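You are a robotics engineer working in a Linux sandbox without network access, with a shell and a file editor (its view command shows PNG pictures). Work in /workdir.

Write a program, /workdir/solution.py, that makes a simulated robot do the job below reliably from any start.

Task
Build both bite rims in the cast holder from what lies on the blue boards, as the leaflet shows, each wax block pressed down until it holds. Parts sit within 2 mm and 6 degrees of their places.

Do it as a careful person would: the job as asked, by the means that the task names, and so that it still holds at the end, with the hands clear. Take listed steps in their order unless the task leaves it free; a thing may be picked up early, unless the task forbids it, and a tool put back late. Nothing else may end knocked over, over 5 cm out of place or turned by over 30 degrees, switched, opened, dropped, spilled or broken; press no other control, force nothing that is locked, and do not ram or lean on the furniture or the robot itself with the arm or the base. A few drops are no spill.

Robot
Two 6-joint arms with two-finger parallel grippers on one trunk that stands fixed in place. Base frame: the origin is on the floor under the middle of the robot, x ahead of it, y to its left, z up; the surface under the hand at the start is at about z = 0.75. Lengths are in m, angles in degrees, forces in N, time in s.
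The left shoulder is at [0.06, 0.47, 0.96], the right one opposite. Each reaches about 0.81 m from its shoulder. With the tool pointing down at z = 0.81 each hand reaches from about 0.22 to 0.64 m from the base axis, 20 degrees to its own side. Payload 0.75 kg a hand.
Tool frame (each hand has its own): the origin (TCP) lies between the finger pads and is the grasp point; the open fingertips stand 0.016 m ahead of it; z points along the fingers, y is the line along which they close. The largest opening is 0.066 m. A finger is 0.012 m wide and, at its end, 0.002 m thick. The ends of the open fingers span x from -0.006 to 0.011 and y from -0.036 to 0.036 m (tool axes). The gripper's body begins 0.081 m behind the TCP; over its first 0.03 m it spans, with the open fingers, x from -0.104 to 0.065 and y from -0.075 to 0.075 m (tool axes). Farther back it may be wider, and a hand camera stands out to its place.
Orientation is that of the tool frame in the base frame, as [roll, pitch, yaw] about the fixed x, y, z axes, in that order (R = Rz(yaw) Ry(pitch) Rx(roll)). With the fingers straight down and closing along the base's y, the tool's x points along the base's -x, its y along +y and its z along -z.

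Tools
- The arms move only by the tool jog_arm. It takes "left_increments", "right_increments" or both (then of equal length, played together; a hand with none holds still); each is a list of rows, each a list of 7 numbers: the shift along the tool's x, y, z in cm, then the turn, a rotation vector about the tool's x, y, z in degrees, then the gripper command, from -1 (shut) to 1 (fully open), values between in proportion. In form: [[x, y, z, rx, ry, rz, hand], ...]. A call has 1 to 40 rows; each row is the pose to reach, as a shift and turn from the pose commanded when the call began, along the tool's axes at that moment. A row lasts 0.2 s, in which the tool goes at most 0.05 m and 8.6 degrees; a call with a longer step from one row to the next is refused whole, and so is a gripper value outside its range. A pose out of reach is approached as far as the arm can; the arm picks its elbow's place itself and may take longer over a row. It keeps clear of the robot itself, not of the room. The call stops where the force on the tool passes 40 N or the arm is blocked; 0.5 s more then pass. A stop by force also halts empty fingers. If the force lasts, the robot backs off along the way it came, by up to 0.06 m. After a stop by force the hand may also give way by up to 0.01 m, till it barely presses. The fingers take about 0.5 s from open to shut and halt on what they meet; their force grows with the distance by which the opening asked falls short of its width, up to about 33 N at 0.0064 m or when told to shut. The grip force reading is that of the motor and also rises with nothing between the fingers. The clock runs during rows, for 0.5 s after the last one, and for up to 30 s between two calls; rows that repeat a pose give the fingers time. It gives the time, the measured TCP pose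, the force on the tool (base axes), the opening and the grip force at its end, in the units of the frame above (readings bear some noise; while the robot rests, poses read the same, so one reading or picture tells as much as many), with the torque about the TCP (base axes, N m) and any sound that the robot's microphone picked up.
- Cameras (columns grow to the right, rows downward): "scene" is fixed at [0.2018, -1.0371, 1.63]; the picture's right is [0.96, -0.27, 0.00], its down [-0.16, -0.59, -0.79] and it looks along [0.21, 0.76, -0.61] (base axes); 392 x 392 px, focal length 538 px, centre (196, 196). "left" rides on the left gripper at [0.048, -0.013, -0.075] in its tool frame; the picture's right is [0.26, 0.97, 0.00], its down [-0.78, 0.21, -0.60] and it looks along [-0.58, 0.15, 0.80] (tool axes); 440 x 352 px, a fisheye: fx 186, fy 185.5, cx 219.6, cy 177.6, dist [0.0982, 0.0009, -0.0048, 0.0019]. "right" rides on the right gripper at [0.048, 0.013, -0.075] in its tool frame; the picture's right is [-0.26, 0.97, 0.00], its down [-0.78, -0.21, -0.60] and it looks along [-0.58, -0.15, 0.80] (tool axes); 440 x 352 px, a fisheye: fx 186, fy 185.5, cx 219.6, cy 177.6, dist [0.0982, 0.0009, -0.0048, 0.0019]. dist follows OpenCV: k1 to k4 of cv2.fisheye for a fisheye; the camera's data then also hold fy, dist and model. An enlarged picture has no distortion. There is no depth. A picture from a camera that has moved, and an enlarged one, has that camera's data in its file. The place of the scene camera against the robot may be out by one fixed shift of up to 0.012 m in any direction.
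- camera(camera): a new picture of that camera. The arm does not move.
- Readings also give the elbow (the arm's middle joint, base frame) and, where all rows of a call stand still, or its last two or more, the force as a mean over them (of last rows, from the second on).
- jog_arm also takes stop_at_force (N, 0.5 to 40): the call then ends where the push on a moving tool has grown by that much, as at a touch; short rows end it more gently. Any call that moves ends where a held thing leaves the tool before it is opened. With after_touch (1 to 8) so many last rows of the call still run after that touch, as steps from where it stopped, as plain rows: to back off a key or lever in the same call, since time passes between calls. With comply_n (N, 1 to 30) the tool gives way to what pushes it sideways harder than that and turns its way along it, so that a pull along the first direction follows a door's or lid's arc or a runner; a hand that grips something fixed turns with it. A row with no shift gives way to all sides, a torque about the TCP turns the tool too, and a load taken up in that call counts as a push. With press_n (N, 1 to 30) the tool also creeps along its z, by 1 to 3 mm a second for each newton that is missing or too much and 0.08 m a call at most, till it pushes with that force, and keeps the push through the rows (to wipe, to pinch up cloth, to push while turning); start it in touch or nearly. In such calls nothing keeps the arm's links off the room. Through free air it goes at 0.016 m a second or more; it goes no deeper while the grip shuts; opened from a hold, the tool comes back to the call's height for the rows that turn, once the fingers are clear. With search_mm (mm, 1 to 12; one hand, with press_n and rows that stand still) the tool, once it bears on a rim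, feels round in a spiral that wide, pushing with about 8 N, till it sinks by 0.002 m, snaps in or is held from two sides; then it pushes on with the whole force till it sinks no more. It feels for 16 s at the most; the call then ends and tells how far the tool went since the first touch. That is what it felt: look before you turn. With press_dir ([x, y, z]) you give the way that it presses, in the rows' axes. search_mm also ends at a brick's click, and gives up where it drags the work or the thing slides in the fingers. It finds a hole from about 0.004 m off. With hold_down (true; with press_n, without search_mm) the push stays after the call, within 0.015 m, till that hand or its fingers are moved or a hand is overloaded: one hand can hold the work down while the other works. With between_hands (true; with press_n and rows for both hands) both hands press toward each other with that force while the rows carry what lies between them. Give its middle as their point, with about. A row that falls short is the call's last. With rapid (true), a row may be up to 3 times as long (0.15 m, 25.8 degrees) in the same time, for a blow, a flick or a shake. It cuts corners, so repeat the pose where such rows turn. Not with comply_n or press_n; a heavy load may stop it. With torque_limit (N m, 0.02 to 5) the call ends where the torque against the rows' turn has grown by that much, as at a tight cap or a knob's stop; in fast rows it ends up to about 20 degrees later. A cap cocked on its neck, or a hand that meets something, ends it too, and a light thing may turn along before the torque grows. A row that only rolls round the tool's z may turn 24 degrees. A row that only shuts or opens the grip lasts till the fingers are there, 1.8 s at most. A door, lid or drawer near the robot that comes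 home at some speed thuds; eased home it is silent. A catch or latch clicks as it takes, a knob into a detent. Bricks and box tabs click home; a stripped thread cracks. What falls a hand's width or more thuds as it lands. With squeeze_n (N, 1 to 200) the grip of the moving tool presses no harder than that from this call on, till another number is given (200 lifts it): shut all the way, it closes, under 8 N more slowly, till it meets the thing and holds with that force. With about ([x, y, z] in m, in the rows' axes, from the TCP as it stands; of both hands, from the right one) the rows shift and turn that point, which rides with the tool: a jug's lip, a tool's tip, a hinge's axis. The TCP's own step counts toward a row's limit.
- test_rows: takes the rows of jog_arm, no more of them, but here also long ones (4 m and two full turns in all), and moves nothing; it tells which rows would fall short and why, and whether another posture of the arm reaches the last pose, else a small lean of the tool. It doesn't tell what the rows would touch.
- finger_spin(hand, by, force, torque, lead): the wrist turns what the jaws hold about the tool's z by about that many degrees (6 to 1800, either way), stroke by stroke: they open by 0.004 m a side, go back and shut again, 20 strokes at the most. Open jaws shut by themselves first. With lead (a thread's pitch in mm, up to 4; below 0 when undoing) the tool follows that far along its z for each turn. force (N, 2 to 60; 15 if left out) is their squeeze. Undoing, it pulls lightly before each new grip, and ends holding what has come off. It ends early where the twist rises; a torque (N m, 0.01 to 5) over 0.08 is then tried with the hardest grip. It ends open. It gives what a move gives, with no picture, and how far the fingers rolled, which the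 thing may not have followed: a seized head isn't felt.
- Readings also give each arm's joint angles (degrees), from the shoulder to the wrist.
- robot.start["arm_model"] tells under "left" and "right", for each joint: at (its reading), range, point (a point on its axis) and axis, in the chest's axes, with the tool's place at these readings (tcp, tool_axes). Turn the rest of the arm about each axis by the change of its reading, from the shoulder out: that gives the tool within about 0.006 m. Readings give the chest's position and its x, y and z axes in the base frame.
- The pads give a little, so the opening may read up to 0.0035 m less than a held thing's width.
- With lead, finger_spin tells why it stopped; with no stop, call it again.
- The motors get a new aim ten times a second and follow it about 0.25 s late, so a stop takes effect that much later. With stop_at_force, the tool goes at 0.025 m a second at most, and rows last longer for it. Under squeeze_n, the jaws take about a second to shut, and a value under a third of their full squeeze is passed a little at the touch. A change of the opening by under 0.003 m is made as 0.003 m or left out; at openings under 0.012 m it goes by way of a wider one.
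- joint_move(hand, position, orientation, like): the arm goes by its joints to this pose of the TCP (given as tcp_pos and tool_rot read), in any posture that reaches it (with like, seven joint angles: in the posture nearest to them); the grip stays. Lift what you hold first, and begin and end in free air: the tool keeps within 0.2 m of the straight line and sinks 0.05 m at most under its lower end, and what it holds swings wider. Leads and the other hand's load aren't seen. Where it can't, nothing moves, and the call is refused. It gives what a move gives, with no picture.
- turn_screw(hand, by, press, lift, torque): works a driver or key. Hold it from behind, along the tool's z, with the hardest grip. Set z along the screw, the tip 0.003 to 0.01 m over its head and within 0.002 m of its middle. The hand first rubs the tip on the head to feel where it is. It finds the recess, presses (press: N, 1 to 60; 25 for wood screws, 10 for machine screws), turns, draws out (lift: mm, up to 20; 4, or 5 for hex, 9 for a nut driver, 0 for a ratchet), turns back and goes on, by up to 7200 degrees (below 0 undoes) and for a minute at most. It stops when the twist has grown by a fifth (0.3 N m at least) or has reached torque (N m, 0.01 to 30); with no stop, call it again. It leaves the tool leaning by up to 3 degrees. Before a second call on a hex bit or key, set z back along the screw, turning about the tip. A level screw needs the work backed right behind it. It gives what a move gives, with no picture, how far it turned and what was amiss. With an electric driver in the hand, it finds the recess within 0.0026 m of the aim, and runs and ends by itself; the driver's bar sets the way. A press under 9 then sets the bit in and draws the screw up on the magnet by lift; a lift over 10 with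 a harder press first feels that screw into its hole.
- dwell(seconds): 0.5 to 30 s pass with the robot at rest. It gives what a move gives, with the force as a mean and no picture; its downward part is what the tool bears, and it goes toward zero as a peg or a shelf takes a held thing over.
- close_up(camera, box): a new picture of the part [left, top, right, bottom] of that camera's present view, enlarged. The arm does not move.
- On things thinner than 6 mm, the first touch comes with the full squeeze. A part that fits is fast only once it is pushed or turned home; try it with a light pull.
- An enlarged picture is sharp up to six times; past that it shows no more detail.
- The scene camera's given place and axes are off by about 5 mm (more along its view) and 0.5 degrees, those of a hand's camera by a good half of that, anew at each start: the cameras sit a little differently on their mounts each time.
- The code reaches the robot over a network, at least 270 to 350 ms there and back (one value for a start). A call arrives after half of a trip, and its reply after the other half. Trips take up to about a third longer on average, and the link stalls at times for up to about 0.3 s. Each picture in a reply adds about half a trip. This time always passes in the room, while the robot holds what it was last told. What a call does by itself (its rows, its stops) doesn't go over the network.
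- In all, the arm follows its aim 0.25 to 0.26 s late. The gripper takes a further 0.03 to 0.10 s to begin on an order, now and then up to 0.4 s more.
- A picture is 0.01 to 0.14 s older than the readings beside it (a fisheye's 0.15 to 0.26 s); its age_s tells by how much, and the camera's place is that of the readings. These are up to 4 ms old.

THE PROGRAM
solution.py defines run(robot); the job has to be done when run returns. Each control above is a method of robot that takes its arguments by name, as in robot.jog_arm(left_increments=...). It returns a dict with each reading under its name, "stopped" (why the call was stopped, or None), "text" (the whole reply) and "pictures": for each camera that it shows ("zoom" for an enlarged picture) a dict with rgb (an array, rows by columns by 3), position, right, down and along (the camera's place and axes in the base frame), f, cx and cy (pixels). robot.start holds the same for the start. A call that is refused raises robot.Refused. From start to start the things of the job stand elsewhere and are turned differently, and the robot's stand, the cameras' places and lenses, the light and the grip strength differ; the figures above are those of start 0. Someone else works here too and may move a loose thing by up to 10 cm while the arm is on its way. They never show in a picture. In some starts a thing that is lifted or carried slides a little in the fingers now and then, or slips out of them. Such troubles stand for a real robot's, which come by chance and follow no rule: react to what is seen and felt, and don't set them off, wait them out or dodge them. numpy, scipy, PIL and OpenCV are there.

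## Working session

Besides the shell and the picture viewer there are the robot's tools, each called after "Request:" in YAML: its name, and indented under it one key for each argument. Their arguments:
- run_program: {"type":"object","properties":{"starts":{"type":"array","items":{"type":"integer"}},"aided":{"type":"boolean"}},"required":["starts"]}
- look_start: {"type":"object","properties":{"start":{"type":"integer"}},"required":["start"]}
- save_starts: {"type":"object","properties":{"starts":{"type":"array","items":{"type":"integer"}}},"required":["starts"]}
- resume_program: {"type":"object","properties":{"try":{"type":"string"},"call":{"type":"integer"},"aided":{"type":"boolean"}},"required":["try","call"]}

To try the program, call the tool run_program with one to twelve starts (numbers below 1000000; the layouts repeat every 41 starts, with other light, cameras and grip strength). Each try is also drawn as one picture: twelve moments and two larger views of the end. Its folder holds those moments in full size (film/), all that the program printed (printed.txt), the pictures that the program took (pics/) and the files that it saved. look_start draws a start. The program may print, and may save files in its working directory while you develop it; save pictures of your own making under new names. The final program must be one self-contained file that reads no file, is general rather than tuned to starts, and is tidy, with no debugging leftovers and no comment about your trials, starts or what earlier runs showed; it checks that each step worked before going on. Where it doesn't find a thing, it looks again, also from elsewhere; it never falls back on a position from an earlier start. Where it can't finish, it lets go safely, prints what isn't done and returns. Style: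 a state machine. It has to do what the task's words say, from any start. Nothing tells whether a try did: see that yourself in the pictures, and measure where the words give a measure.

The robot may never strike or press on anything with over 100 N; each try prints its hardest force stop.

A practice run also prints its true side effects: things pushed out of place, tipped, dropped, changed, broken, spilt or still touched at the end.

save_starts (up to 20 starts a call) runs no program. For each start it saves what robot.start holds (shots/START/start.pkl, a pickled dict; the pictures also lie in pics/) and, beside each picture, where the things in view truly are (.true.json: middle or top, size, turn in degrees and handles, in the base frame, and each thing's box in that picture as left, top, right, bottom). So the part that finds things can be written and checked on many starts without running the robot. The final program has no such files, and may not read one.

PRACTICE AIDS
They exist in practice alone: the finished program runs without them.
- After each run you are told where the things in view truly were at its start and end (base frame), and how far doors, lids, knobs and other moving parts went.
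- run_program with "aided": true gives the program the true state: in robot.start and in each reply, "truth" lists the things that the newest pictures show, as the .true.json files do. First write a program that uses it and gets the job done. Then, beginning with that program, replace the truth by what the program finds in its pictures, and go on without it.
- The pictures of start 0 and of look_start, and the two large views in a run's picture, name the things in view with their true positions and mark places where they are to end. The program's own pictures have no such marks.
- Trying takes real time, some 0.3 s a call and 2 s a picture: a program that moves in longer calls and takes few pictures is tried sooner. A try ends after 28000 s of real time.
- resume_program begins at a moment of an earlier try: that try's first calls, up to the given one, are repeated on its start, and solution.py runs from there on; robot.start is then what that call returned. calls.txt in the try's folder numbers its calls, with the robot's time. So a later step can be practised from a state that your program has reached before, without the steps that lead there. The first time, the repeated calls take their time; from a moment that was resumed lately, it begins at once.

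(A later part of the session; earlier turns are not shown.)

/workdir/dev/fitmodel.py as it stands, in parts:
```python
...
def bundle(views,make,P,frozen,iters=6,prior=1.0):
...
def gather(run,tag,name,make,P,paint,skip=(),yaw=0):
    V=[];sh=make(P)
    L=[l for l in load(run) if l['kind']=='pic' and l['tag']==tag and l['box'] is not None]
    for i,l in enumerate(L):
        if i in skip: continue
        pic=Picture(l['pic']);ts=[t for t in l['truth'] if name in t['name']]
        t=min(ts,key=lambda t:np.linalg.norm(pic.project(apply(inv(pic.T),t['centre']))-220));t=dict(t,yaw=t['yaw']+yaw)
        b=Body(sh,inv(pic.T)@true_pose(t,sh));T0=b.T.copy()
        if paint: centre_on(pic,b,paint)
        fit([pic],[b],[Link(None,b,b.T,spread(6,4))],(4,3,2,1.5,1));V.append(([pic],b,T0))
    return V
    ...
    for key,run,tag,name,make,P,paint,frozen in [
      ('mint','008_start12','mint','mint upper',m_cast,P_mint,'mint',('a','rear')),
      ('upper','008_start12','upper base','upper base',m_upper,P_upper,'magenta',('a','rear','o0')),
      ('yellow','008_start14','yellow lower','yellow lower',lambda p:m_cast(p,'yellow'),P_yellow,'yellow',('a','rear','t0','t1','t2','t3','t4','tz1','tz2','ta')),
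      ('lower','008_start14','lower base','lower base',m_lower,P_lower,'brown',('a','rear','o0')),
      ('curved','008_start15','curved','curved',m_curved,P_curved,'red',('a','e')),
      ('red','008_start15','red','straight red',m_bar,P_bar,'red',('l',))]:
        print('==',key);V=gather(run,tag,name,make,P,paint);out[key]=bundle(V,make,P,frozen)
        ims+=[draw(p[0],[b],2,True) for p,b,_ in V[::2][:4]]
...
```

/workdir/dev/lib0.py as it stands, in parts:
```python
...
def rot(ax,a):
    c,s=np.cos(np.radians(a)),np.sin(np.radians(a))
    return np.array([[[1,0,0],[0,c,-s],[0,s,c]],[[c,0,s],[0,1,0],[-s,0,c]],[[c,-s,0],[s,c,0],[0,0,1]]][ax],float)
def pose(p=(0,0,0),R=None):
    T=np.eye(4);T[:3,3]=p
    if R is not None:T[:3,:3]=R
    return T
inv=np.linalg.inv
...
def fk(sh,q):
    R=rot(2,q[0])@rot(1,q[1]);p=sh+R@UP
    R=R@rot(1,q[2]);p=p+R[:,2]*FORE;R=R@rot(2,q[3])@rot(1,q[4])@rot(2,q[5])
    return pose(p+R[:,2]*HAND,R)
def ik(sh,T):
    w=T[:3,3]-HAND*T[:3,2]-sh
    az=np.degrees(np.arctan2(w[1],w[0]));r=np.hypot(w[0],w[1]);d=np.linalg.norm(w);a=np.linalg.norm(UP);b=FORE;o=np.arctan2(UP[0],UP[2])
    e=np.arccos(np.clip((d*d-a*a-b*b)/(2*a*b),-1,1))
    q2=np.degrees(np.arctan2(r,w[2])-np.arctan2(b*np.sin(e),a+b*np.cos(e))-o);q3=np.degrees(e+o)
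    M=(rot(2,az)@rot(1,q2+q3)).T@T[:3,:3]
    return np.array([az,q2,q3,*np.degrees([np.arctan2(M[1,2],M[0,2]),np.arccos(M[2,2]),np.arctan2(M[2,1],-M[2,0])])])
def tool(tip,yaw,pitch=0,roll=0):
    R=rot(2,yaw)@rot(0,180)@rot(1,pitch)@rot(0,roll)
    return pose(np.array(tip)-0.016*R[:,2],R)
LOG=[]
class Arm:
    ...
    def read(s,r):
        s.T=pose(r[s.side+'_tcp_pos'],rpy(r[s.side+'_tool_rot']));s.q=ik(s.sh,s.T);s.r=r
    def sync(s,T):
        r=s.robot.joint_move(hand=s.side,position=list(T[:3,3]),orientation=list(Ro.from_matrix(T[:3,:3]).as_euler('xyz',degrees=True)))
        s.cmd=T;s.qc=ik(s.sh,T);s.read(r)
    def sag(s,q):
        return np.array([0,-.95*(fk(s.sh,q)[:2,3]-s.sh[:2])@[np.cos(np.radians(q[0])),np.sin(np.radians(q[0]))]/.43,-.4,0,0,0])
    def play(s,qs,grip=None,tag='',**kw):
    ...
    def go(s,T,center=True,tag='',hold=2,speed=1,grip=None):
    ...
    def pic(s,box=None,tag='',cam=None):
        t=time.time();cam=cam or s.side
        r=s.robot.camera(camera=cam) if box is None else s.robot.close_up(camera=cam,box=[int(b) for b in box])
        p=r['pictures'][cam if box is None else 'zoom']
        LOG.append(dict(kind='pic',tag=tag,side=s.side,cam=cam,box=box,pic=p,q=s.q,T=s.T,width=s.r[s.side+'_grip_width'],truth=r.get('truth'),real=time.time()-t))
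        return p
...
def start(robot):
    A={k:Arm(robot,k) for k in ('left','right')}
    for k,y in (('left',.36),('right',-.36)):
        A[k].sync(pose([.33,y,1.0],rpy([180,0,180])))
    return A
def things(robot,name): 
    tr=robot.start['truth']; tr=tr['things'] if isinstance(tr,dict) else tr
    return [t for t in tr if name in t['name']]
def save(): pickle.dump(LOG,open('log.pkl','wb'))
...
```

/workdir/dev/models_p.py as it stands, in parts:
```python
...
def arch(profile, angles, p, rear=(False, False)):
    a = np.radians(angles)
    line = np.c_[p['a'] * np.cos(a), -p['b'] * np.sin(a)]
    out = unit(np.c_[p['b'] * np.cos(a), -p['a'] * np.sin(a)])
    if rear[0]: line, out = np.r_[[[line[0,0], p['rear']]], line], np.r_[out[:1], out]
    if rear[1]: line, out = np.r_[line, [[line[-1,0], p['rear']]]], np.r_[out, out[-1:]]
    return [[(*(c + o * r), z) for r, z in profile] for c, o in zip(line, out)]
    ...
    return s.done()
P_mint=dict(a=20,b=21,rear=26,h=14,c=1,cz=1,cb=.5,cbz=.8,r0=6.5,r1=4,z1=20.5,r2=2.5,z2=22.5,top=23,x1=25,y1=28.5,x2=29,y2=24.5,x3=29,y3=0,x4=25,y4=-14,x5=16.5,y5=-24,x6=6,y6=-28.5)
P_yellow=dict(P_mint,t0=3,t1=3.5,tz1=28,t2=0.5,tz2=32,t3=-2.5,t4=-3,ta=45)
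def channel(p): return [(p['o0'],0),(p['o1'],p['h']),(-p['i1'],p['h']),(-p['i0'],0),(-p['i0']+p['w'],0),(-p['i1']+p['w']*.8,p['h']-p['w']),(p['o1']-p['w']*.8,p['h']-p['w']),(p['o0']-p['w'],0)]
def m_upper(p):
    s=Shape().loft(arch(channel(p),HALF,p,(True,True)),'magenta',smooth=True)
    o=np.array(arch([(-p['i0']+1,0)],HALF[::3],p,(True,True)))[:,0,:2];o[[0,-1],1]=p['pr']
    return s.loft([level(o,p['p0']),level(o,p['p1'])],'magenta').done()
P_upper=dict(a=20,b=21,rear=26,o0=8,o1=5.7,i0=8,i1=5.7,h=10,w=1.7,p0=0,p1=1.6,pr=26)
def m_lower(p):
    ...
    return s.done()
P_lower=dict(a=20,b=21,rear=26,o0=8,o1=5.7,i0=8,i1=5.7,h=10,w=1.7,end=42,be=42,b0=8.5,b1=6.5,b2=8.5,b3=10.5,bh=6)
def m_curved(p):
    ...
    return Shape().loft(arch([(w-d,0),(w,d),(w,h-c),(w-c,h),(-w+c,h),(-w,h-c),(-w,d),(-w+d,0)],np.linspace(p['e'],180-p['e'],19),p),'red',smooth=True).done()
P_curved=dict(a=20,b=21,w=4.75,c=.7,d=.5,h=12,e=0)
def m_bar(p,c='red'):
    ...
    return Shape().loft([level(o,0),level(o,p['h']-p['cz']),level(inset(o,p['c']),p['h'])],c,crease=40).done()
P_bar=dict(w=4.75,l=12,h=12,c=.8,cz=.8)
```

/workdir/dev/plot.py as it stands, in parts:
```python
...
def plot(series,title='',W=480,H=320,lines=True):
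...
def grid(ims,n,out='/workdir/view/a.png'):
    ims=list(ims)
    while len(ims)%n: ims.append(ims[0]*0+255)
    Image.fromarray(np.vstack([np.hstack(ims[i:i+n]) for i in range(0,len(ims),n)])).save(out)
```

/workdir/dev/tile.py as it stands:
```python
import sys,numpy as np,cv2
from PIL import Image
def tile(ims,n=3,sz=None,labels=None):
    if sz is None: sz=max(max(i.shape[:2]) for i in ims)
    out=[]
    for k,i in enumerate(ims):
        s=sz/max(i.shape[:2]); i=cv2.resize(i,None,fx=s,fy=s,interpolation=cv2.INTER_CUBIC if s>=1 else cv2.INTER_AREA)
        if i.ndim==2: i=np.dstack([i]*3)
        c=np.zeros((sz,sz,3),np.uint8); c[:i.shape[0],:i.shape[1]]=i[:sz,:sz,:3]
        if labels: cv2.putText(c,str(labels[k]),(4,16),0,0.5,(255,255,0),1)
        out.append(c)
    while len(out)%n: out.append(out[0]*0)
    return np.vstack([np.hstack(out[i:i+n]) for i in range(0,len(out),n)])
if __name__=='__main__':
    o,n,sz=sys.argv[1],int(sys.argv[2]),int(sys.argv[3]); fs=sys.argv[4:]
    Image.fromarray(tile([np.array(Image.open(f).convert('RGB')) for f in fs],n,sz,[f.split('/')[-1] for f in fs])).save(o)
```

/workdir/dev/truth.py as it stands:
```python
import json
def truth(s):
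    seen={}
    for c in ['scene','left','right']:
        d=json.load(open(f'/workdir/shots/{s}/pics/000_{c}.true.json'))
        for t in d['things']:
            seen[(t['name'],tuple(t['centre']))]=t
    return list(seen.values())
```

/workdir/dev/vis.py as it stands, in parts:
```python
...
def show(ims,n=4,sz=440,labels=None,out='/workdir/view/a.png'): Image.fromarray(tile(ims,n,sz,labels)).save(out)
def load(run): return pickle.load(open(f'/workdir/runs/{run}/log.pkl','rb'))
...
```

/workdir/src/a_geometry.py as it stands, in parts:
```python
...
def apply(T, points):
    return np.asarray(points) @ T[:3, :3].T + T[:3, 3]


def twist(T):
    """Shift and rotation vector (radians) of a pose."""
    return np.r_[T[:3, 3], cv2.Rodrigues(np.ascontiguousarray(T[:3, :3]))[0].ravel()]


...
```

```bash
cd /workdir/dev && cat > reach.py <<'E'
from vis import *
from truth import truth
import lib0
for s in range(20):
    st=pickle.load(open(f'/workdir/shots/{s}/start.pkl','rb'));tr=truth(s)
    h=[t for t in tr if 'holder' in t['name']][0];H=pose([*h['centre'][:2],.75],rot(2,h['yaw']))
    bs=[(t['centre'][:2],t['yaw']) for t in tr if 'rim board' in t['name']]
    out=''
    for side in('left','right'):
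        sh=np.array(st['arm_model'][side]['point'][1])+st['chest position'];out+=' '+side[0]+':'
        for p in ([-.045,0,.03],[-.065,.014,.045],[-.025,.014,.045],[.045,0,.03],[.025,.012,.045],[.065,.012,.045]):
            best=None
            for lean in sorted(range(-50,51,2),key=abs):
                w=apply(H,np.array(p)+[0,.205*np.sin(np.radians(lean)),.205*np.cos(np.radians(lean))])
                if np.linalg.norm(w-sh)<.58: best=lean;break
            out+='%4s'%best if best is not None else '   -'
    print('%2d'%s,h['centre'][:2],h['yaw'],out,'|',bs,sh.round(3),h['foot_top_z'][0])
E
python reach.py; python mont.py 2>/dev/null | head -0; cat mont.py
```

```text
 0 [0.395, -0.041] 169.0  l: -30 -46 -26  -2 -10   0 r:   0   0   0   0   0   0 | [([0.412, -0.271], -93.0), ([0.421, 0.174], -86.0)] [ 0.06 -0.47  0.96] 0.75
 1 [0.524, 0.006] 148.0  l:   -   -   -   -   - -24 r:  30  28  24  24  20  18 | [([0.409, -0.238], -91.0), ([0.406, 0.257], -88.0)] [ 0.06 -0.47  0.96] 0.75
 2 [0.406, 0.12] -63.0  l:   0   0   0   0   0   0 r:   -   -   - -28 -38 -28 | [([0.434, -0.124], -93.0), ([0.348, 0.375], -91.0)] [ 0.06 -0.47  0.96] 0.75
 3 [0.522, -0.046] -93.0  l: -36 -34   -   -   -   - r: -42   - -36  -8 -16  -6 | [([0.396, 0.211], -91.0), ([0.411, -0.272], -90.0)] [ 0.06 -0.47  0.96] 0.75
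 4 [0.546, -0.086] 1.0  l:   -  44   -   -   -   - r:  -4   0 -14   - -38   - | [([0.426, 0.149], -94.0), ([0.415, -0.3], -90.0)] [ 0.06 -0.47  0.96] 0.75
 5 [0.59, 0.075] 84.0  l:  42  42  30  20  20  14 r:   -   -   -   -   -   - | [([0.472, -0.157], -88.0), ([0.462, 0.286], -88.0)] [ 0.06 -0.47  0.96] 0.75
 6 [0.535, -0.006] 156.0  l:   -   -   -   -   - -34 r:  36  34  28  22  20  16 | [([0.418, 0.239], -85.0), ([0.408, -0.232], -93.0)] [ 0.06 -0.47  0.96] 0.75
 7 [0.418, 0.129] -43.0  l:   0   0   0   0   0   0 r: -42   - -46 -34 -40 -36 | [([0.304, -0.112], -90.0), ([0.315, 0.35], -90.0)] [ 0.06 -0.47  0.96] 0.75
 8 [0.475, 0.018] -76.0  l:   0   0 -12   -   -   - r: -36 -50 -34 -14 -20 -14 | [([0.415, 0.25], -90.0), ([0.414, -0.2], -90.0)] [ 0.06 -0.47  0.96] 0.75
 9 [0.522, 0.054] 157.0  l:   -   -   -   0 -24   0 r:  48  46  38  34  32  28 | [([0.415, 0.3], -90.0), ([0.43, -0.2], -91.0)] [ 0.06 -0.47  0.96] 0.75
10 [0.485, -0.013] -84.0  l: -14 -10 -28   -   -   - r: -34 -50 -30  -6 -16  -6 | [([0.421, 0.204], -91.0), ([0.405, -0.247], -90.0)] [ 0.06 -0.47  0.96] 0.75
11 [0.503, 0.058] -89.0  l:   0   0  -8 -26 -22 -40 r:   -   -   - -36   - -32 | [([0.398, 0.304], -90.0), ([0.391, -0.149], -90.0)] [ 0.06 -0.47  0.96] 0.75
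12 [0.507, 0.027] -88.0  l:  -8  -6 -18 -46 -38   - r:   -   -   - -24 -36 -22 | [([0.415, 0.25], -90.0), ([0.515, -0.215], -101.0)] [ 0.06 -0.47  0.96] 0.75
13 [0.37, 0.173] 174.0  l:   0   0   0   0   0   0 r:   -   -  46  40  38  32 | [([0.367, 0.345], -90.0), ([0.369, -0.117], -88.0)] [ 0.06 -0.47  0.96] 0.75
14 [0.542, 0.06] 155.0  l:   -   -   - -12   -   0 r:   -   -  44  40  38  34 | [([0.443, 0.323], -90.0), ([0.463, -0.146], -92.0)] [ 0.06 -0.47  0.96] 0.75
15 [0.543, 0.028] -92.0  l: -18 -18 -28   - -46   - r:   -   -   - -38   - -34 | [([0.434, 0.275], -93.0), ([0.395, -0.199], -88.0)] [ 0.06 -0.47  0.96] 0.75
16 [0.443, 0.008] -77.0  l:   0   0  -4   - -42   - r: -26 -38 -24  -4 -10  -2 | [([0.365, 0.25], -90.0), ([0.368, -0.24], -91.0)] [ 0.06 -0.47  0.96] 0.75
17 [0.438, 0.038] 179.0  l: -12 -22 -10   0   0   0 r:  32  36  22  10  12   4 | [([0.402, -0.188], -92.0), ([0.431, 0.258], -89.0)] [ 0.06 -0.47  0.96] 0.75
18 [0.399, -0.03] -135.0  l:  -6 -10 -10 -12 -14 -16 r:   -   -   2   0   0   0 | [([0.416, 0.19], -95.0), ([0.453, -0.251], -86.0)] [ 0.06 -0.47  0.96] 0.75
19 [0.569, -0.033] -40.0  l:   -   -   -   -   -   - r: -26 -30 -30 -32 -34 -38 | [([0.465, -0.259], -94.0), ([0.465, 0.2], -90.0)] [ 0.06 -0.47  0.96] 0.75
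import sys,pickle,numpy as np,cv2
from PIL import Image
def load(s): return pickle.load(open(f'/workdir/shots/{s}/start.pkl','rb'))
if __name__=='__main__':
    cam=sys.argv[1]; ss=[int(a) for a in sys.argv[3:]]
    ims=[load(s)['pictures'][cam]['rgb'].copy() for s in ss]
    for s,i in zip(ss,ims): cv2.putText(i,str(s),(5,20),0,0.7,(255,255,0),2)
    n=4
    while len(ims)%n: ims.append(ims[0]*0)
    Image.fromarray(np.vstack([np.hstack(ims[i:i+n]) for i in range(0,len(ims),n)])).save(sys.argv[2])
```

View /workdir/view/m1.png

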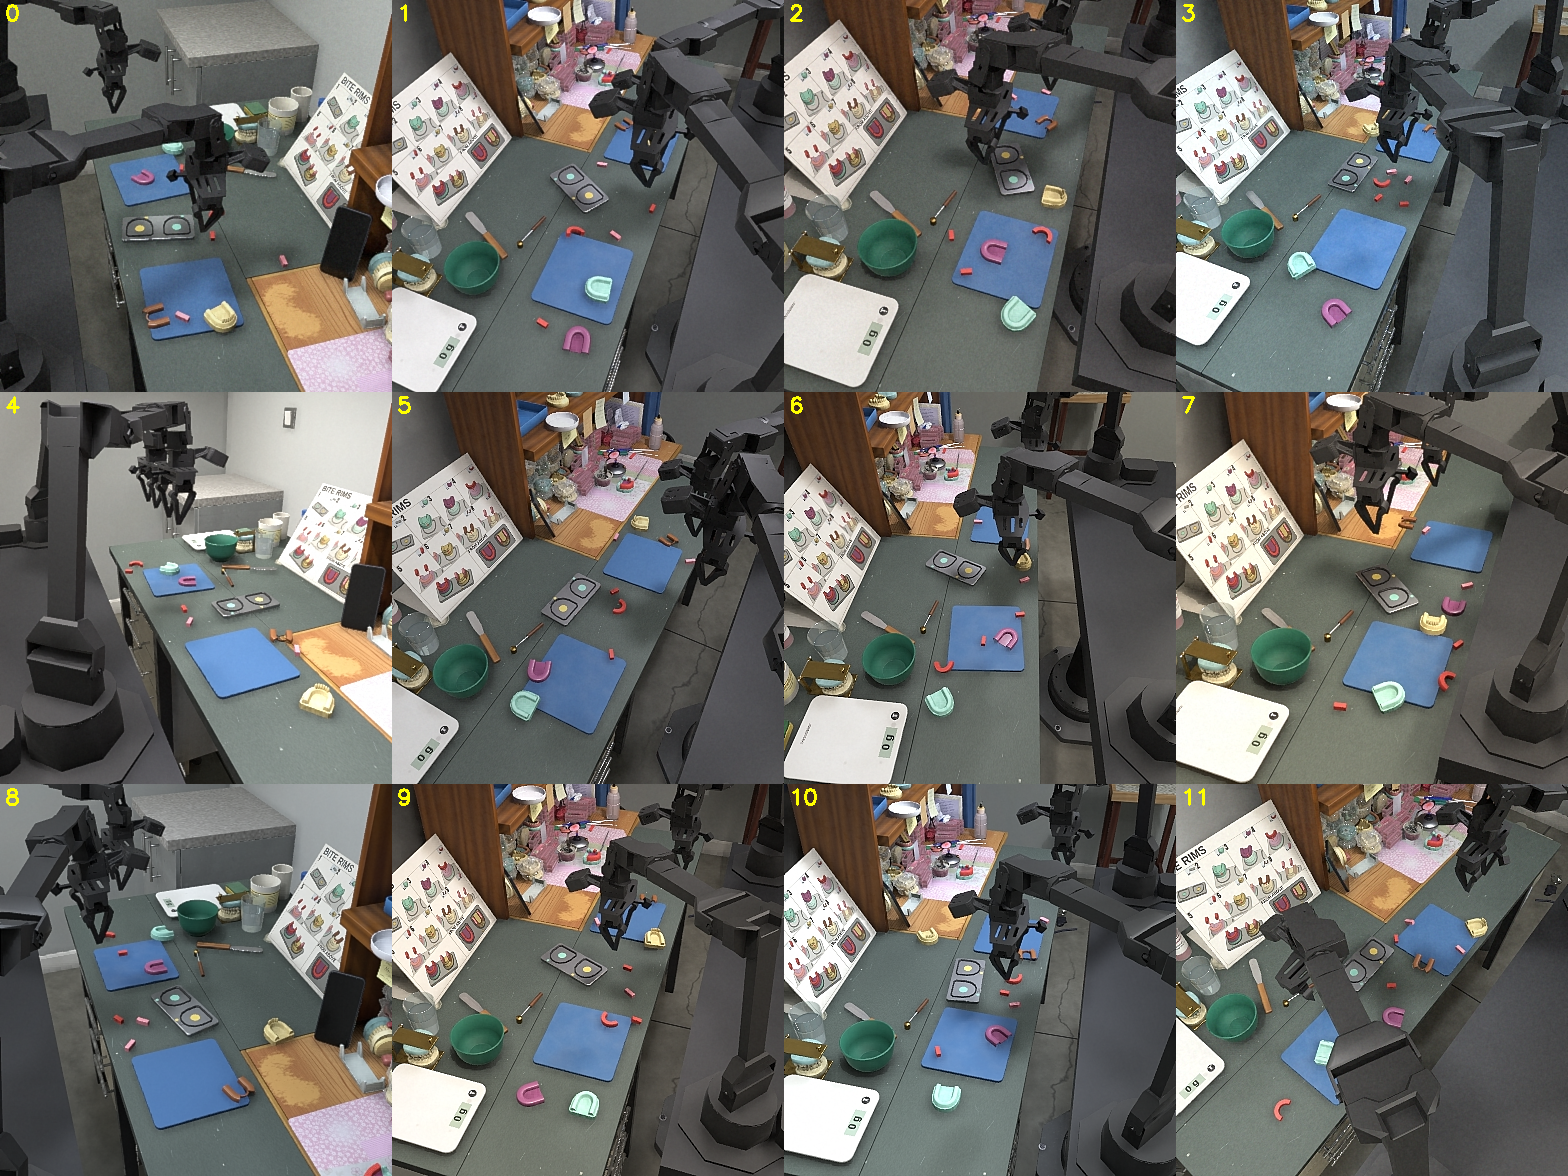

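```bash
cd /workdir/dev && python - <<'E'
from vis import *
ims=[]
for run,tag,idx in(('008_start12','upper base',None),('008_start14','lower base',None)):
    L=[l for l in load(run) if l['kind']=='pic' and l['tag']==tag and l['box'] is not None]
    ims+=[(255*(l['pic']['rgb'][50:390,50:390]/255)**.6).astype('u1') for l in L]
print(len(ims));show(ims,6,320,list(range(len(ims))))
E
```

```text
18
```

View /workdir/view/a.png

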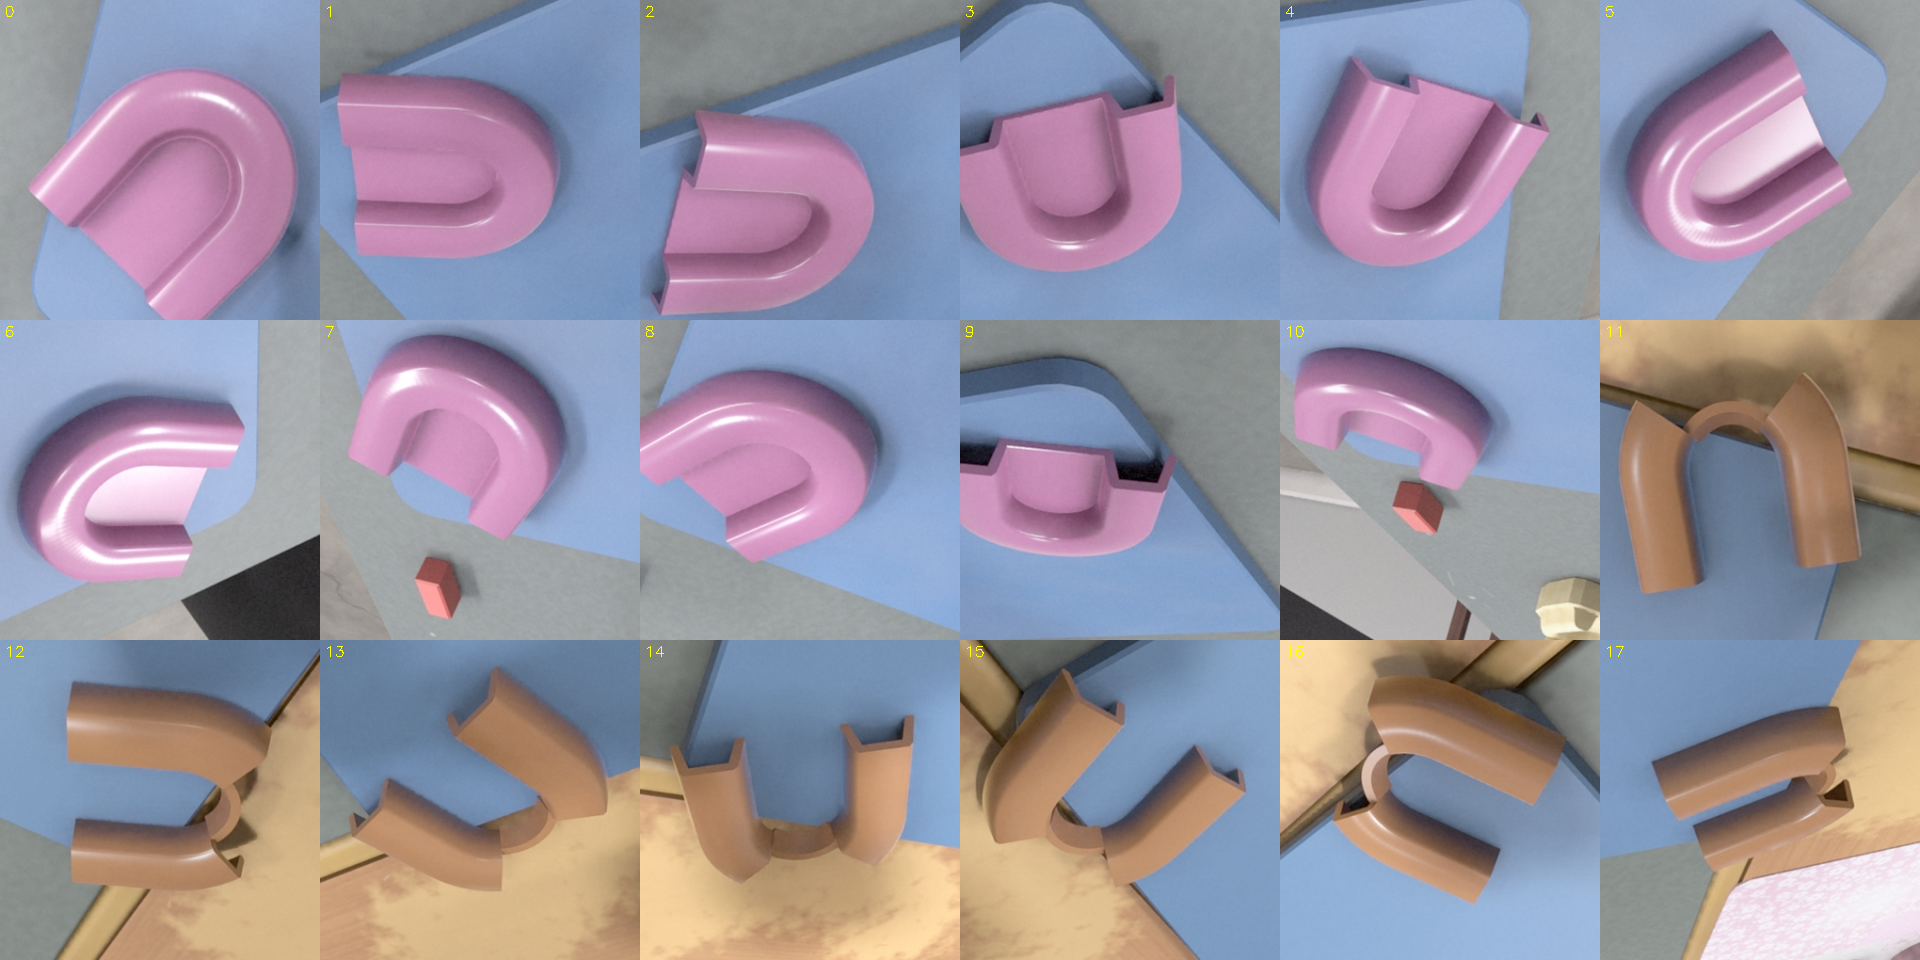

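```bash
cd /workdir/dev && python - <<'E'
s=open('models_p.py').read()
s=s.replace("line = np.c_[p['a'] * np.cos(a), -p['b'] * np.sin(a)]","line = np.c_[p['a'] * np.cos(a), p['y0']-p['b'] * np.sin(a)]")
s=s.replace("def channel(p): return [(p['o0'],0),(p['o1'],p['h']),(-p['i1'],p['h']),(-p['i0'],0),(-p['i0']+p['w'],0),(-p['i1']+p['w']*.8,p['h']-p['w']),(p['o1']-p['w']*.8,p['h']-p['w']),(p['o0']-p['w'],0)]",
"def channel(p):\n    o=[(p['o0'],0),(p['o1'],p['h']-p['cz']),(p['o1']-p['c'],p['h'])];i=[(p['u0'],0),(p['u1'],p['h']-p['w'])];m=lambda l:[(-r,z) for r,z in l]\n    return o+m(o)[::-1]+m(i)+i[::-1]")
s=s.replace("(-p['i0']+1,0)","(-p['o0']+1,0)")
s=s.replace("P_upper=dict(a=20,b=21,rear=26,o0=8,o1=5.7,i0=8,i1=5.7,h=10,w=1.7,p0=0,p1=1.6,pr=26)","P_upper=dict(a=19.7,b=20.8,y0=.4,rear=26,o0=8.4,o1=6.3,c=.7,cz=.7,u0=6.5,u1=4.6,h=9.5,w=2,p0=0,p1=1.6,pr=26)")
s=s.replace("P_lower=dict(a=20,b=21,rear=26,o0=8,o1=5.7,i0=8,i1=5.7,h=10,w=1.7,end=42,be=42,b0=8.5,b1=6.5,b2=8.5,b3=10.5,bh=6)","P_lower=dict(a=19.7,b=20.8,y0=.4,rear=26,o0=8.4,o1=6.3,c=.7,cz=.7,u0=6.5,u1=4.6,h=9.5,w=2,end=43.5,be=43.5,b0=8,b1=5.5,b2=8.5,b3=10.5,bh=6)")
s=s.replace("P_mint=dict(a=20,b=21,rear=26,h=14,c=1,cz=1,cb=.5,cbz=.8,r0=6.5,r1=4,z1=20.5,r2=2.5,z2=22.5,top=23,x1=25,y1=28.5,x2=29,y2=24.5,x3=29,y3=0,x4=25,y4=-14,x5=16.5,y5=-24,x6=6,y6=-28.5)",
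"P_mint=dict(a=19.7,b=20.8,y0=.4,rear=26,h=13,c=.5,cz=.5,cb=.5,cbz=.5,r0=7.5,r1=4,z1=21,r2=2.6,z2=22.5,top=23,x1=25,y1=29,x2=29,y2=25,x3=29,y3=.6,x4=25,y4=-14,x5=16,y5=-24,x6=6,y6=-28)")
s=s.replace("P_curved=dict(a=20,b=21,w=4.75,c=.7,d=.5,h=12,e=0)","P_curved=dict(a=19.7,b=20.8,y0=.4,w=5,c=.7,d=.4,h=12,e=0)").replace("P_bar=dict(w=4.75","P_bar=dict(w=5")
open('models_p.py','w').write(s)
s=open('fitmodel.py').read()
s=s.replace("'mint',('a','rear')","'mint',('x3','y1','y0','top')").replace("'magenta',('a','rear','o0')","'magenta',('a','rear')").replace("('a','rear','t0'","('x3','y1','y0','top','t0'").replace("'brown',('a','rear','o0')","'brown',('a','rear')").replace("'red',('a','e')","'red',('a','e','y0')")
s=s.replace("if i in skip: continue","if i in skip or (tag=='lower base' and i==6): continue")
s=s.replace("bundle(V,make,P,frozen)","bundle(V,make,P,frozen,9,.7)")
open('fitmodel.py','w').write(s)
E
python fitmodel.py
```

```text
== mint
rms 0.151 score [0.63 0.61 0.61 0.65 0.6  0.6  0.56 0.54 0.59]
a=19.87(0.07), b=20.32(0.14), rear=25.98(0.07), h=12.91(0.19), c=0.50(0.70), cz=0.14(0.07), cb=0.88(0.44), cbz=0.48(0.20), r0=8.93(0.06), r1=3.59(0.22), z1=21.76(0.31), r2=2.77(0.24), z2=22.52(0.28), x1=25.01(0.14), x2=29.09(0.11), y2=24.85(0.14), y3=0.44(0.42), x4=25.14(0.16), y4=-14.24(0.26), x5=16.18(0.23), y5=-24.31(0.21), x6=5.96(0.32), y6=-28.35(0.16)
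== upper
rms 0.194 score [0.56 0.53 0.57 0.64 0.54 0.53 0.56 0.41 0.5  0.66 0.57]
b=20.60(0.23), y0=0.87(0.24), o0=8.42(0.07), o1=6.54(0.08), c=0.85(0.14), cz=0.90(0.14), u0=5.86(0.13), u1=5.76(0.08), h=9.03(0.13), w=0.04(0.09), p0=0.95(0.17), p1=1.16(0.14), pr=26.06(0.07)
== yellow
rms 0.136 score [0.59 0.57 0.64 0.63 0.6  0.69 0.65 0.66 0.73 0.62]
a=19.78(0.06), b=20.92(0.13), rear=26.13(0.07), h=13.10(0.17), c=-0.11(0.04), cz=0.35(0.36), cb=0.91(0.33), cbz=0.61(0.19), r0=8.06(0.05), r1=3.87(0.19), z1=21.54(0.31), r2=2.83(0.25), z2=22.58(0.28), x1=24.99(0.14), x2=28.97(0.09), y2=25.00(0.13), y3=1.05(0.31), x4=25.00(0.11), y4=-13.90(0.20), x5=15.91(0.18), y5=-24.00(0.17), x6=6.16(0.24), y6=-27.92(0.13)
== lower
rms 0.109 score [0.63 0.53 0.52 0.57 0.56 0.67]
b=21.09(0.27), y0=0.83(0.28), o0=8.18(0.06), o1=6.77(0.12), c=1.11(0.21), cz=1.10(0.19), u0=6.70(0.19), u1=4.43(0.21), h=9.81(0.15), w=2.44(0.16), end=44.03(0.25), be=43.71(0.47), b0=8.43(0.56), b1=4.99(0.15), b2=7.93(0.24), b3=9.77(0.13), bh=6.12(0.20)
== curved
rms 0.078 score [0.86 0.66 0.73 0.78 0.77 0.73 0.77 0.7  0.71 0.73 0.7 ]
b=20.93(0.11), w=4.96(0.04), c=0.62(0.12), d=0.36(0.15), h=12.08(0.12)
== red
rms 0.043 score [0.8  0.78 0.77 0.78]
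w=5.08(0.05), h=11.70(0.28), c=0.88(0.08), cz=0.80(0.15)
```

```bash
cd /workdir && cat > dev/exp5.py <<'E'
def run(robot):
  try:
    A=start(robot);h=things(robot,'holder')[0];H=pose([*h['centre'][:2],.75],rot(2,h['yaw']))
    side='left' if h['centre'][1]>0.05 else 'right';a=A[side]
    b=[t for t in things(robot,'rim board') if (t['centre'][1]>0.05)==(side=='left')][0]['centre']
    a.go(tool([b[0]-.03,b[1],.93],180,0));a.go(tool([b[0]-.03,b[1],.83],180,-10))
    for g in (1,.6,.2,-.2,-.5,-.7,-1):
        a.play([a.qc]*5,grip=g,tag='grip');print(g,a.r[side+'_grip_width'],a.r[side+'_gripper_force'])
        a.pic(tag='finger');a.pic([110,90,330,310],tag='finger')
    a.go(tool([b[0]-.03,b[1],.9],180,0))
    # press on the plate between the pockets
    P=H[:3,3]+[0,0,.012]
    a.go(tool(P+[0,0,.12],180));a.go(tool(P+[0,0,.015],180));a.go(tool(P+[0,0,.015],180))
    q0=ik(a.sh,tool(P+[0,0,.015],180))
    for d in list(range(10,-46,-5))+[-30,-15,0,15]:
        q=ik(a.sh,tool(P+[0,0,d*.001],180));r=a.play([q+a.sag(q)]*3,tag='press')
        print(d,((a.T[:3,3]+.016*a.T[:3,2]-P)*1e3).round(1),r[side+'_mean force'],(a.qc-a.sag(q)-a.q).round(2))
        if r['stopped'] or abs(r[side+'_mean force'][2])>32: break
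    a.go(tool(P+[0,0,.06],180));a.sync(tool(P+[0,0,.08],180))
    # push the holder from the side
    u=H[:3,1]*(-1 if H[0,1]>0 else 1)
    S=H[:3,3]+u*.065+[0,0,.005]+H[:3,0]*0;a.go(tool(S+[0,0,.08],180));a.go(tool(S,180));a.go(tool(S,180))
    for d in range(10,56,8):
        q=ik(a.sh,tool(S-u*d*.001,180));r=a.play([q+a.sag(q)]*3,tag='push');a.pic(tag='push')
        print(d,((a.T[:3,3]+.016*a.T[:3,2]-S)@np.c_[-u,[0,0,1]]*1e3).round(1),r[side+'_mean force'],[(t['centre'],t['yaw']) for t in LOG[-1]['truth'] if 'holder' in t['name']])
        if r['stopped']: break
    a.go(tool(S,180));a.go(tool(S+[0,0,.1],180))
  finally: save()
E
cat dev/lib0.py dev/exp5.py > solution.py
```

```text
(no output)
```

Request:
run_program:
  starts: [13,0]
  aided: true

```text
start 13: the program crashed; ended at 50 s after 38 calls; force stops 1, the hardest at 43 N; side effects: rims holder is still touched; picture: runs/009_start13/film.png
truly, at the start (base frame, m): twin cast holder middle [0.37, 0.173, 0.758], turned 174.0 degrees; mint upper jaw cast middle [0.435, 0.427, 0.769], turned 6.0 degrees; upper baseplate middle [0.297, 0.293, 0.763], turned 5.0 degrees; yellow lower jaw cast middle [0.467, -0.05, 0.773], turned -168.0 degrees; lower baseplate middle [0.397, -0.224, 0.761], turned -21.0 degrees; curved wax block middle [0.368, 0.546, 0.756], turned 19.0 degrees; straight red wax block middle [0.301, 0.518, 0.756], turned 88.0 degrees; straight red wax block middle [0.442, 0.063, 0.756], turned -97.0 degrees; straight pink wax block middle [0.425, 0.016, 0.756], turned 102.0 degrees; straight pink wax block middle [0.259, -0.162, 0.756], turned -58.0 degrees; left bite rim board middle [0.367, 0.345, 0.754], turned -90.0 degrees; right bite rim board middle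 [0.369, -0.117, 0.754], turned -88.0 degrees; brass flame snuffer middle [0.527, 0.292, 0.756], turned -100.0 degrees; green mixing bowl middle [0.58, 0.46, 0.788], turned -90.0 degrees; plaster mixing spatula middle [0.633, 0.341, 0.755], turned -28.0 degrees; kitchen scale tare button middle [0.544, 0.575, 0.769], slid to -0.0 (shut 0.0, open 0.002)
truly, at the end (base frame, m): twin cast holder middle [0.37, 0.173, 0.758], turned 174.0 degrees; mint upper jaw cast middle [0.435, 0.427, 0.769], turned 6.0 degrees; upper baseplate middle [0.297, 0.293, 0.763], turned 5.0 degrees; yellow lower jaw cast middle [0.467, -0.05, 0.773], turned -168.0 degrees; lower baseplate middle [0.397, -0.224, 0.761], turned -21.0 degrees; curved wax block middle [0.368, 0.546, 0.756], turned 19.0 degrees; straight red wax block middle [0.301, 0.518, 0.756], turned 88.0 degrees; straight red wax block middle [0.442, 0.063, 0.756], turned -97.0 degrees; straight pink wax block middle [0.425, 0.016, 0.756], turned 102.0 degrees; straight pink wax block middle [0.259, -0.162, 0.756], turned -58.0 degrees; left bite rim board middle [0.367, 0.345, 0.754], turned -90.0 degrees; brass flame snuffer middle [0.527, 0.292, 0.756], turned -100.0 degrees; right bite rim board middle [0.369, -0.117, 0.754], turned -88.0 degrees; plaster mixing spatula middle [0.633, 0.341, 0.755], turned -28.0 degrees; mint cast with wax rim middle [0.583, -0.438, 0.766], turned -88.0 degrees; green mixing bowl middle [0.58, 0.46, 0.788], turned -90.0 degrees
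truly, parts that move: kitchen scale tare button slides from 0 (shut) to 2 (open) mm: -0 at the start, -0 to -0 on the way, -0 at the end
1 0.0659 0.0
0.6 0.0531 0.0
0.2 0.04 0.1
-0.2 0.026 0.1
-0.5 0.016 0.2
-0.7 0.0099 0.0
-1 0.0 26.1
10 [-0.3 -1.7 14.4] [-0.78, 0.82, 2.59] [ 0.23  0.52  0.12 -0.09 -0.43  0.29]
5 [ 0.5 -2.5 10.8] [-1.82, 1.47, 4.32] [ 0.25  0.73  0.09 -0.18 -0.25  0.37]
0 [ 1.5 -2.5  6.4] [-0.41, -0.08, 4.58] [ 0.13  0.75  0.2  -0.08 -0.31  0.08]
-5 [ 1.4 -2.5  2. ] [-0.09, -0.57, 4.58] [ 0.17  0.81  0.24 -0.18 -0.48  0.29]
-10 [ 1.9 -2.6  0.4] [-2.39, 1.64, 12.52] [ 0.14  1.28  0.21 -0.17 -0.78  0.06]
-15 [ 2.7 -3.4  0.1] [-6.45, 6.1, 22.23] [ 0.13  1.89  0.25 -0.16 -1.14 -0.06]
-20 [ 2.8 -3.5  0. ] [-9.99, 9.95, 31.1] [ 0.13  2.52  0.28 -0.16 -1.81 -0.06]
stopped press stopped in row 3 (left hand): the force on the tool passed its limit at 43 N (the readings are from after the stop); the commanded pose is now the measured one
-25 [ 3.7 -2.8  0.6] [-13.11, 13.11, 37.56] [-0.05  3.28  0.26 -0.06 -2.48 -0.32]
Traceback (most recent call last):
  File "solution.py", line 109, in run
    a.go(tool(P+[0,0,.06],180));a.sync(tool(P+[0,0,.08],180))
    ~~~~^^^^^^^^^^^^^^^^^^^^^^^
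  File "solution.py", line 62, in go
    r=s.play(cs,tag=tag,grip=grip);LOG[-1]['goal']=q1
  File "solution.py", line 47, in play
    t=time.time();q0=s.q;r=s.robot.jog_arm(**{s.side+'_increments':rows},**kw)
                           ~~~~~~~~~~~~~~~^^^^^^^^^^^^^^^^^^^^^^^^^^^^^^^^^^^^
Refused: row 1 steps farther than a row can; nothing moved

start 0: the program crashed; ended at 54 s after 41 calls; force stops 1, the hardest at 40 N; side effects: rims holder is still touched; picture: runs/009_start0/film.png
truly, at the start (base frame, m): twin cast holder middle [0.395, -0.041, 0.758], turned 169.0 degrees; mint upper jaw cast middle [0.518, 0.297, 0.766], turned 4.0 degrees; upper baseplate middle [0.404, 0.167, 0.763], turned 33.0 degrees; yellow lower jaw cast middle [0.458, -0.357, 0.774], turned 17.0 degrees; lower baseplate middle [0.329, -0.312, 0.763], turned -84.0 degrees; curved wax block middle [0.545, -0.027, 0.756], turned -147.0 degrees; straight red wax block middle [0.513, 0.185, 0.764], turned -16.0 degrees; straight red wax block middle [0.516, -0.102, 0.756], turned -15.0 degrees; straight pink wax block middle [0.648, -0.227, 0.756], turned -6.0 degrees; straight pink wax block middle [0.382, -0.33, 0.764], turned 44.0 degrees; right bite rim board middle [0.412, -0.271, 0.754], turned -93.0 degrees; left bite rim board middle [0.421, 0.174, 0.754], turned -86.0 degrees; yellow note middle [0.742, -0.432, 1.027], turned -90.0 degrees; white plastic dish middle [0.755, -0.414, 1.067], turned -90.0 degrees; brass flame snuffer middle [0.577, 0.092, 0.756], turned -100.0 degrees; black phone middle [0.763, -0.28, 0.829], turned -46.0 degrees
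truly, at the end (base frame, m): twin cast holder middle [0.395, -0.041, 0.758], turned 169.0 degrees; mint upper jaw cast middle [0.518, 0.297, 0.766], turned 4.0 degrees; upper baseplate middle [0.404, 0.167, 0.763], turned 33.0 degrees; yellow lower jaw cast middle [0.458, -0.357, 0.774], turned 17.0 degrees; lower baseplate middle [0.329, -0.312, 0.763], turned -84.0 degrees; curved wax block middle [0.545, -0.027, 0.756], turned -147.0 degrees; straight red wax block middle [0.513, 0.185, 0.764], turned -16.0 degrees; straight red wax block middle [0.516, -0.102, 0.756], turned -15.0 degrees; straight pink wax block middle [0.648, -0.227, 0.756], turned -6.0 degrees; straight pink wax block middle [0.382, -0.33, 0.764], turned 44.0 degrees; left bite rim board middle [0.421, 0.174, 0.754], turned -86.0 degrees; brass flame snuffer middle [0.577, 0.092, 0.756], turned -100.0 degrees; right bite rim board middle [0.412, -0.271, 0.754], turned -93.0 degrees; plaster mixing spatula middle [0.683, 0.141, 0.755], turned -28.0 degrees; green mixing bowl middle [0.63, 0.26, 0.788], turned -90.0 degrees; second bench drawer unit drawer middle [0.549, 0.25, 0.509], slid to 0.0 (shut 0.0, open 0.495)
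truly, parts that move: second bench drawer unit drawer slides from 0 (shut) to 495 (open) mm: 0 at the start, 0 to 0 on the way, 0 at the end
1 0.066 0.1
0.6 0.0531 0.1
0.2 0.0399 0.0
-0.2 0.0261 0.0
-0.5 0.0159 0.0
-0.7 0.0099 0.1
-1 0.0 25.9
10 [ 1.   1.6 15.2] [2.23, 3.42, 1.92] [-0.06  0.36  0.36  0.12 -0.38  0.09]
5 [ 1.4  2.4 13.5] [-1.64, -1.67, 4.37] [-0.07  0.66  0.47  0.07 -0.56  0.11]
0 [1.7 2.6 8.5] [-0.83, -0.63, 4.39] [-0.05  0.6   0.58  0.07 -0.62  0.12]
-5 [1.9 2.6 2.9] [-1.98, -1.46, 4.38] [-0.04  0.53  0.59  0.07 -0.56  0.13]
-10 [ 2.   2.9 -1.1] [-0.97, -0.75, 4.43] [-0.08  0.63  0.61  0.16 -0.62  0.06]
-15 [ 2.3  3.1 -2.5] [-1.55, -2.02, 9.03] [-0.04  0.99  0.64  0.09 -0.93  0.12]
-20 [ 3.5  4.5 -2.5] [-2.04, -2.34, 14.33] [-0.02  1.54  0.59  0.08 -0.93  0.15]
-25 [ 4.1  4.9 -2.8] [-7.37, -9.35, 18.69] [ 0.02  2.06  0.53  0.03 -1.17  0.31]
-30 [ 5.3  6.7 -2.5] [-6.64, -8.84, 23.5] [-0.01  2.69  0.38  0.04 -1.01  0.19]
-35 [ 5.5  6.8 -2.6] [-6.78, -9.59, 29.5] [-0.    3.19  0.4   0.04 -1.54  0.2 ]
stopped press stopped in row 3 (right hand): the force on the tool passed its limit at 40 N (the readings are from after the stop); the commanded pose is now the measured one
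-40 [ 5.3  9.6 -2.2] [-10.36, -14.23, 33.71] [-0.13  3.76  0.39 -0.13 -1.57  0.15]
Traceback (most recent call last):
  File "solution.py", line 109, in run
    a.go(tool(P+[0,0,.06],180));a.sync(tool(P+[0,0,.08],180))
    ~~~~^^^^^^^^^^^^^^^^^^^^^^^
  File "solution.py", line 62, in go
    r=s.play(cs,tag=tag,grip=grip);LOG[-1]['goal']=q1
  File "solution.py", line 47, in play
    t=time.time();q0=s.q;r=s.robot.jog_arm(**{s.side+'_increments':rows},**kw)
                           ~~~~~~~~~~~~~~~^^^^^^^^^^^^^^^^^^^^^^^^^^^^^^^^^^^^
Refused: row 1 steps farther than a row can; nothing moved
```

```bash
cd /workdir/dev && python - <<'E'
from vis import *
import lib0
from plot import plot,grid
def jac(q):
    T=lib0.fk(np.zeros(3),q);J=[]
    for j in range(6):
        d=np.zeros(6);d[j]=1e-3;U=lib0.fk(np.zeros(3),q+d);J.append(np.r_[U[:3,3]-T[:3,3],twist(U@inv(T))[3:]]/np.radians(1e-3))
    return np.array(J).T
S=[[] for _ in range(6)]
for run in('009_start13','009_start0','007_start0','007_start1'):
    X=[];Y=[]
    for l in load(run):
        if l['kind']=='jog' and l['tag'] in('press','stair') and not l['r']['stopped']:
            s=l['side'];r=l['r'];w=np.r_[r.get(s+'_mean force',r[s+'_contact_force']),r[s+'_moment']]
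            X.append(l['qs'][-1]-l['q']);Y.append(-jac(l['q']).T@w)
    X=np.array(X);Y=np.array(Y)
    for j in range(6): S[j].append((X[:,j],Y[:,j]))
grid([plot(S[j],'J%d'%(j+1),lines=False) for j in range(6)],3,'/workdir/view/b.png')
ims=[]
for run in('009_start13','009_start0'):
    L=[l for l in load(run) if l['kind']=='pic' and l['tag']=='finger']
    ims+=[(255*(L[i]['pic']['rgb']/255)**.5).astype('u1') for i in (0,1,5,13)]
show(ims,4,480)
E
```

```text
(no output)
```

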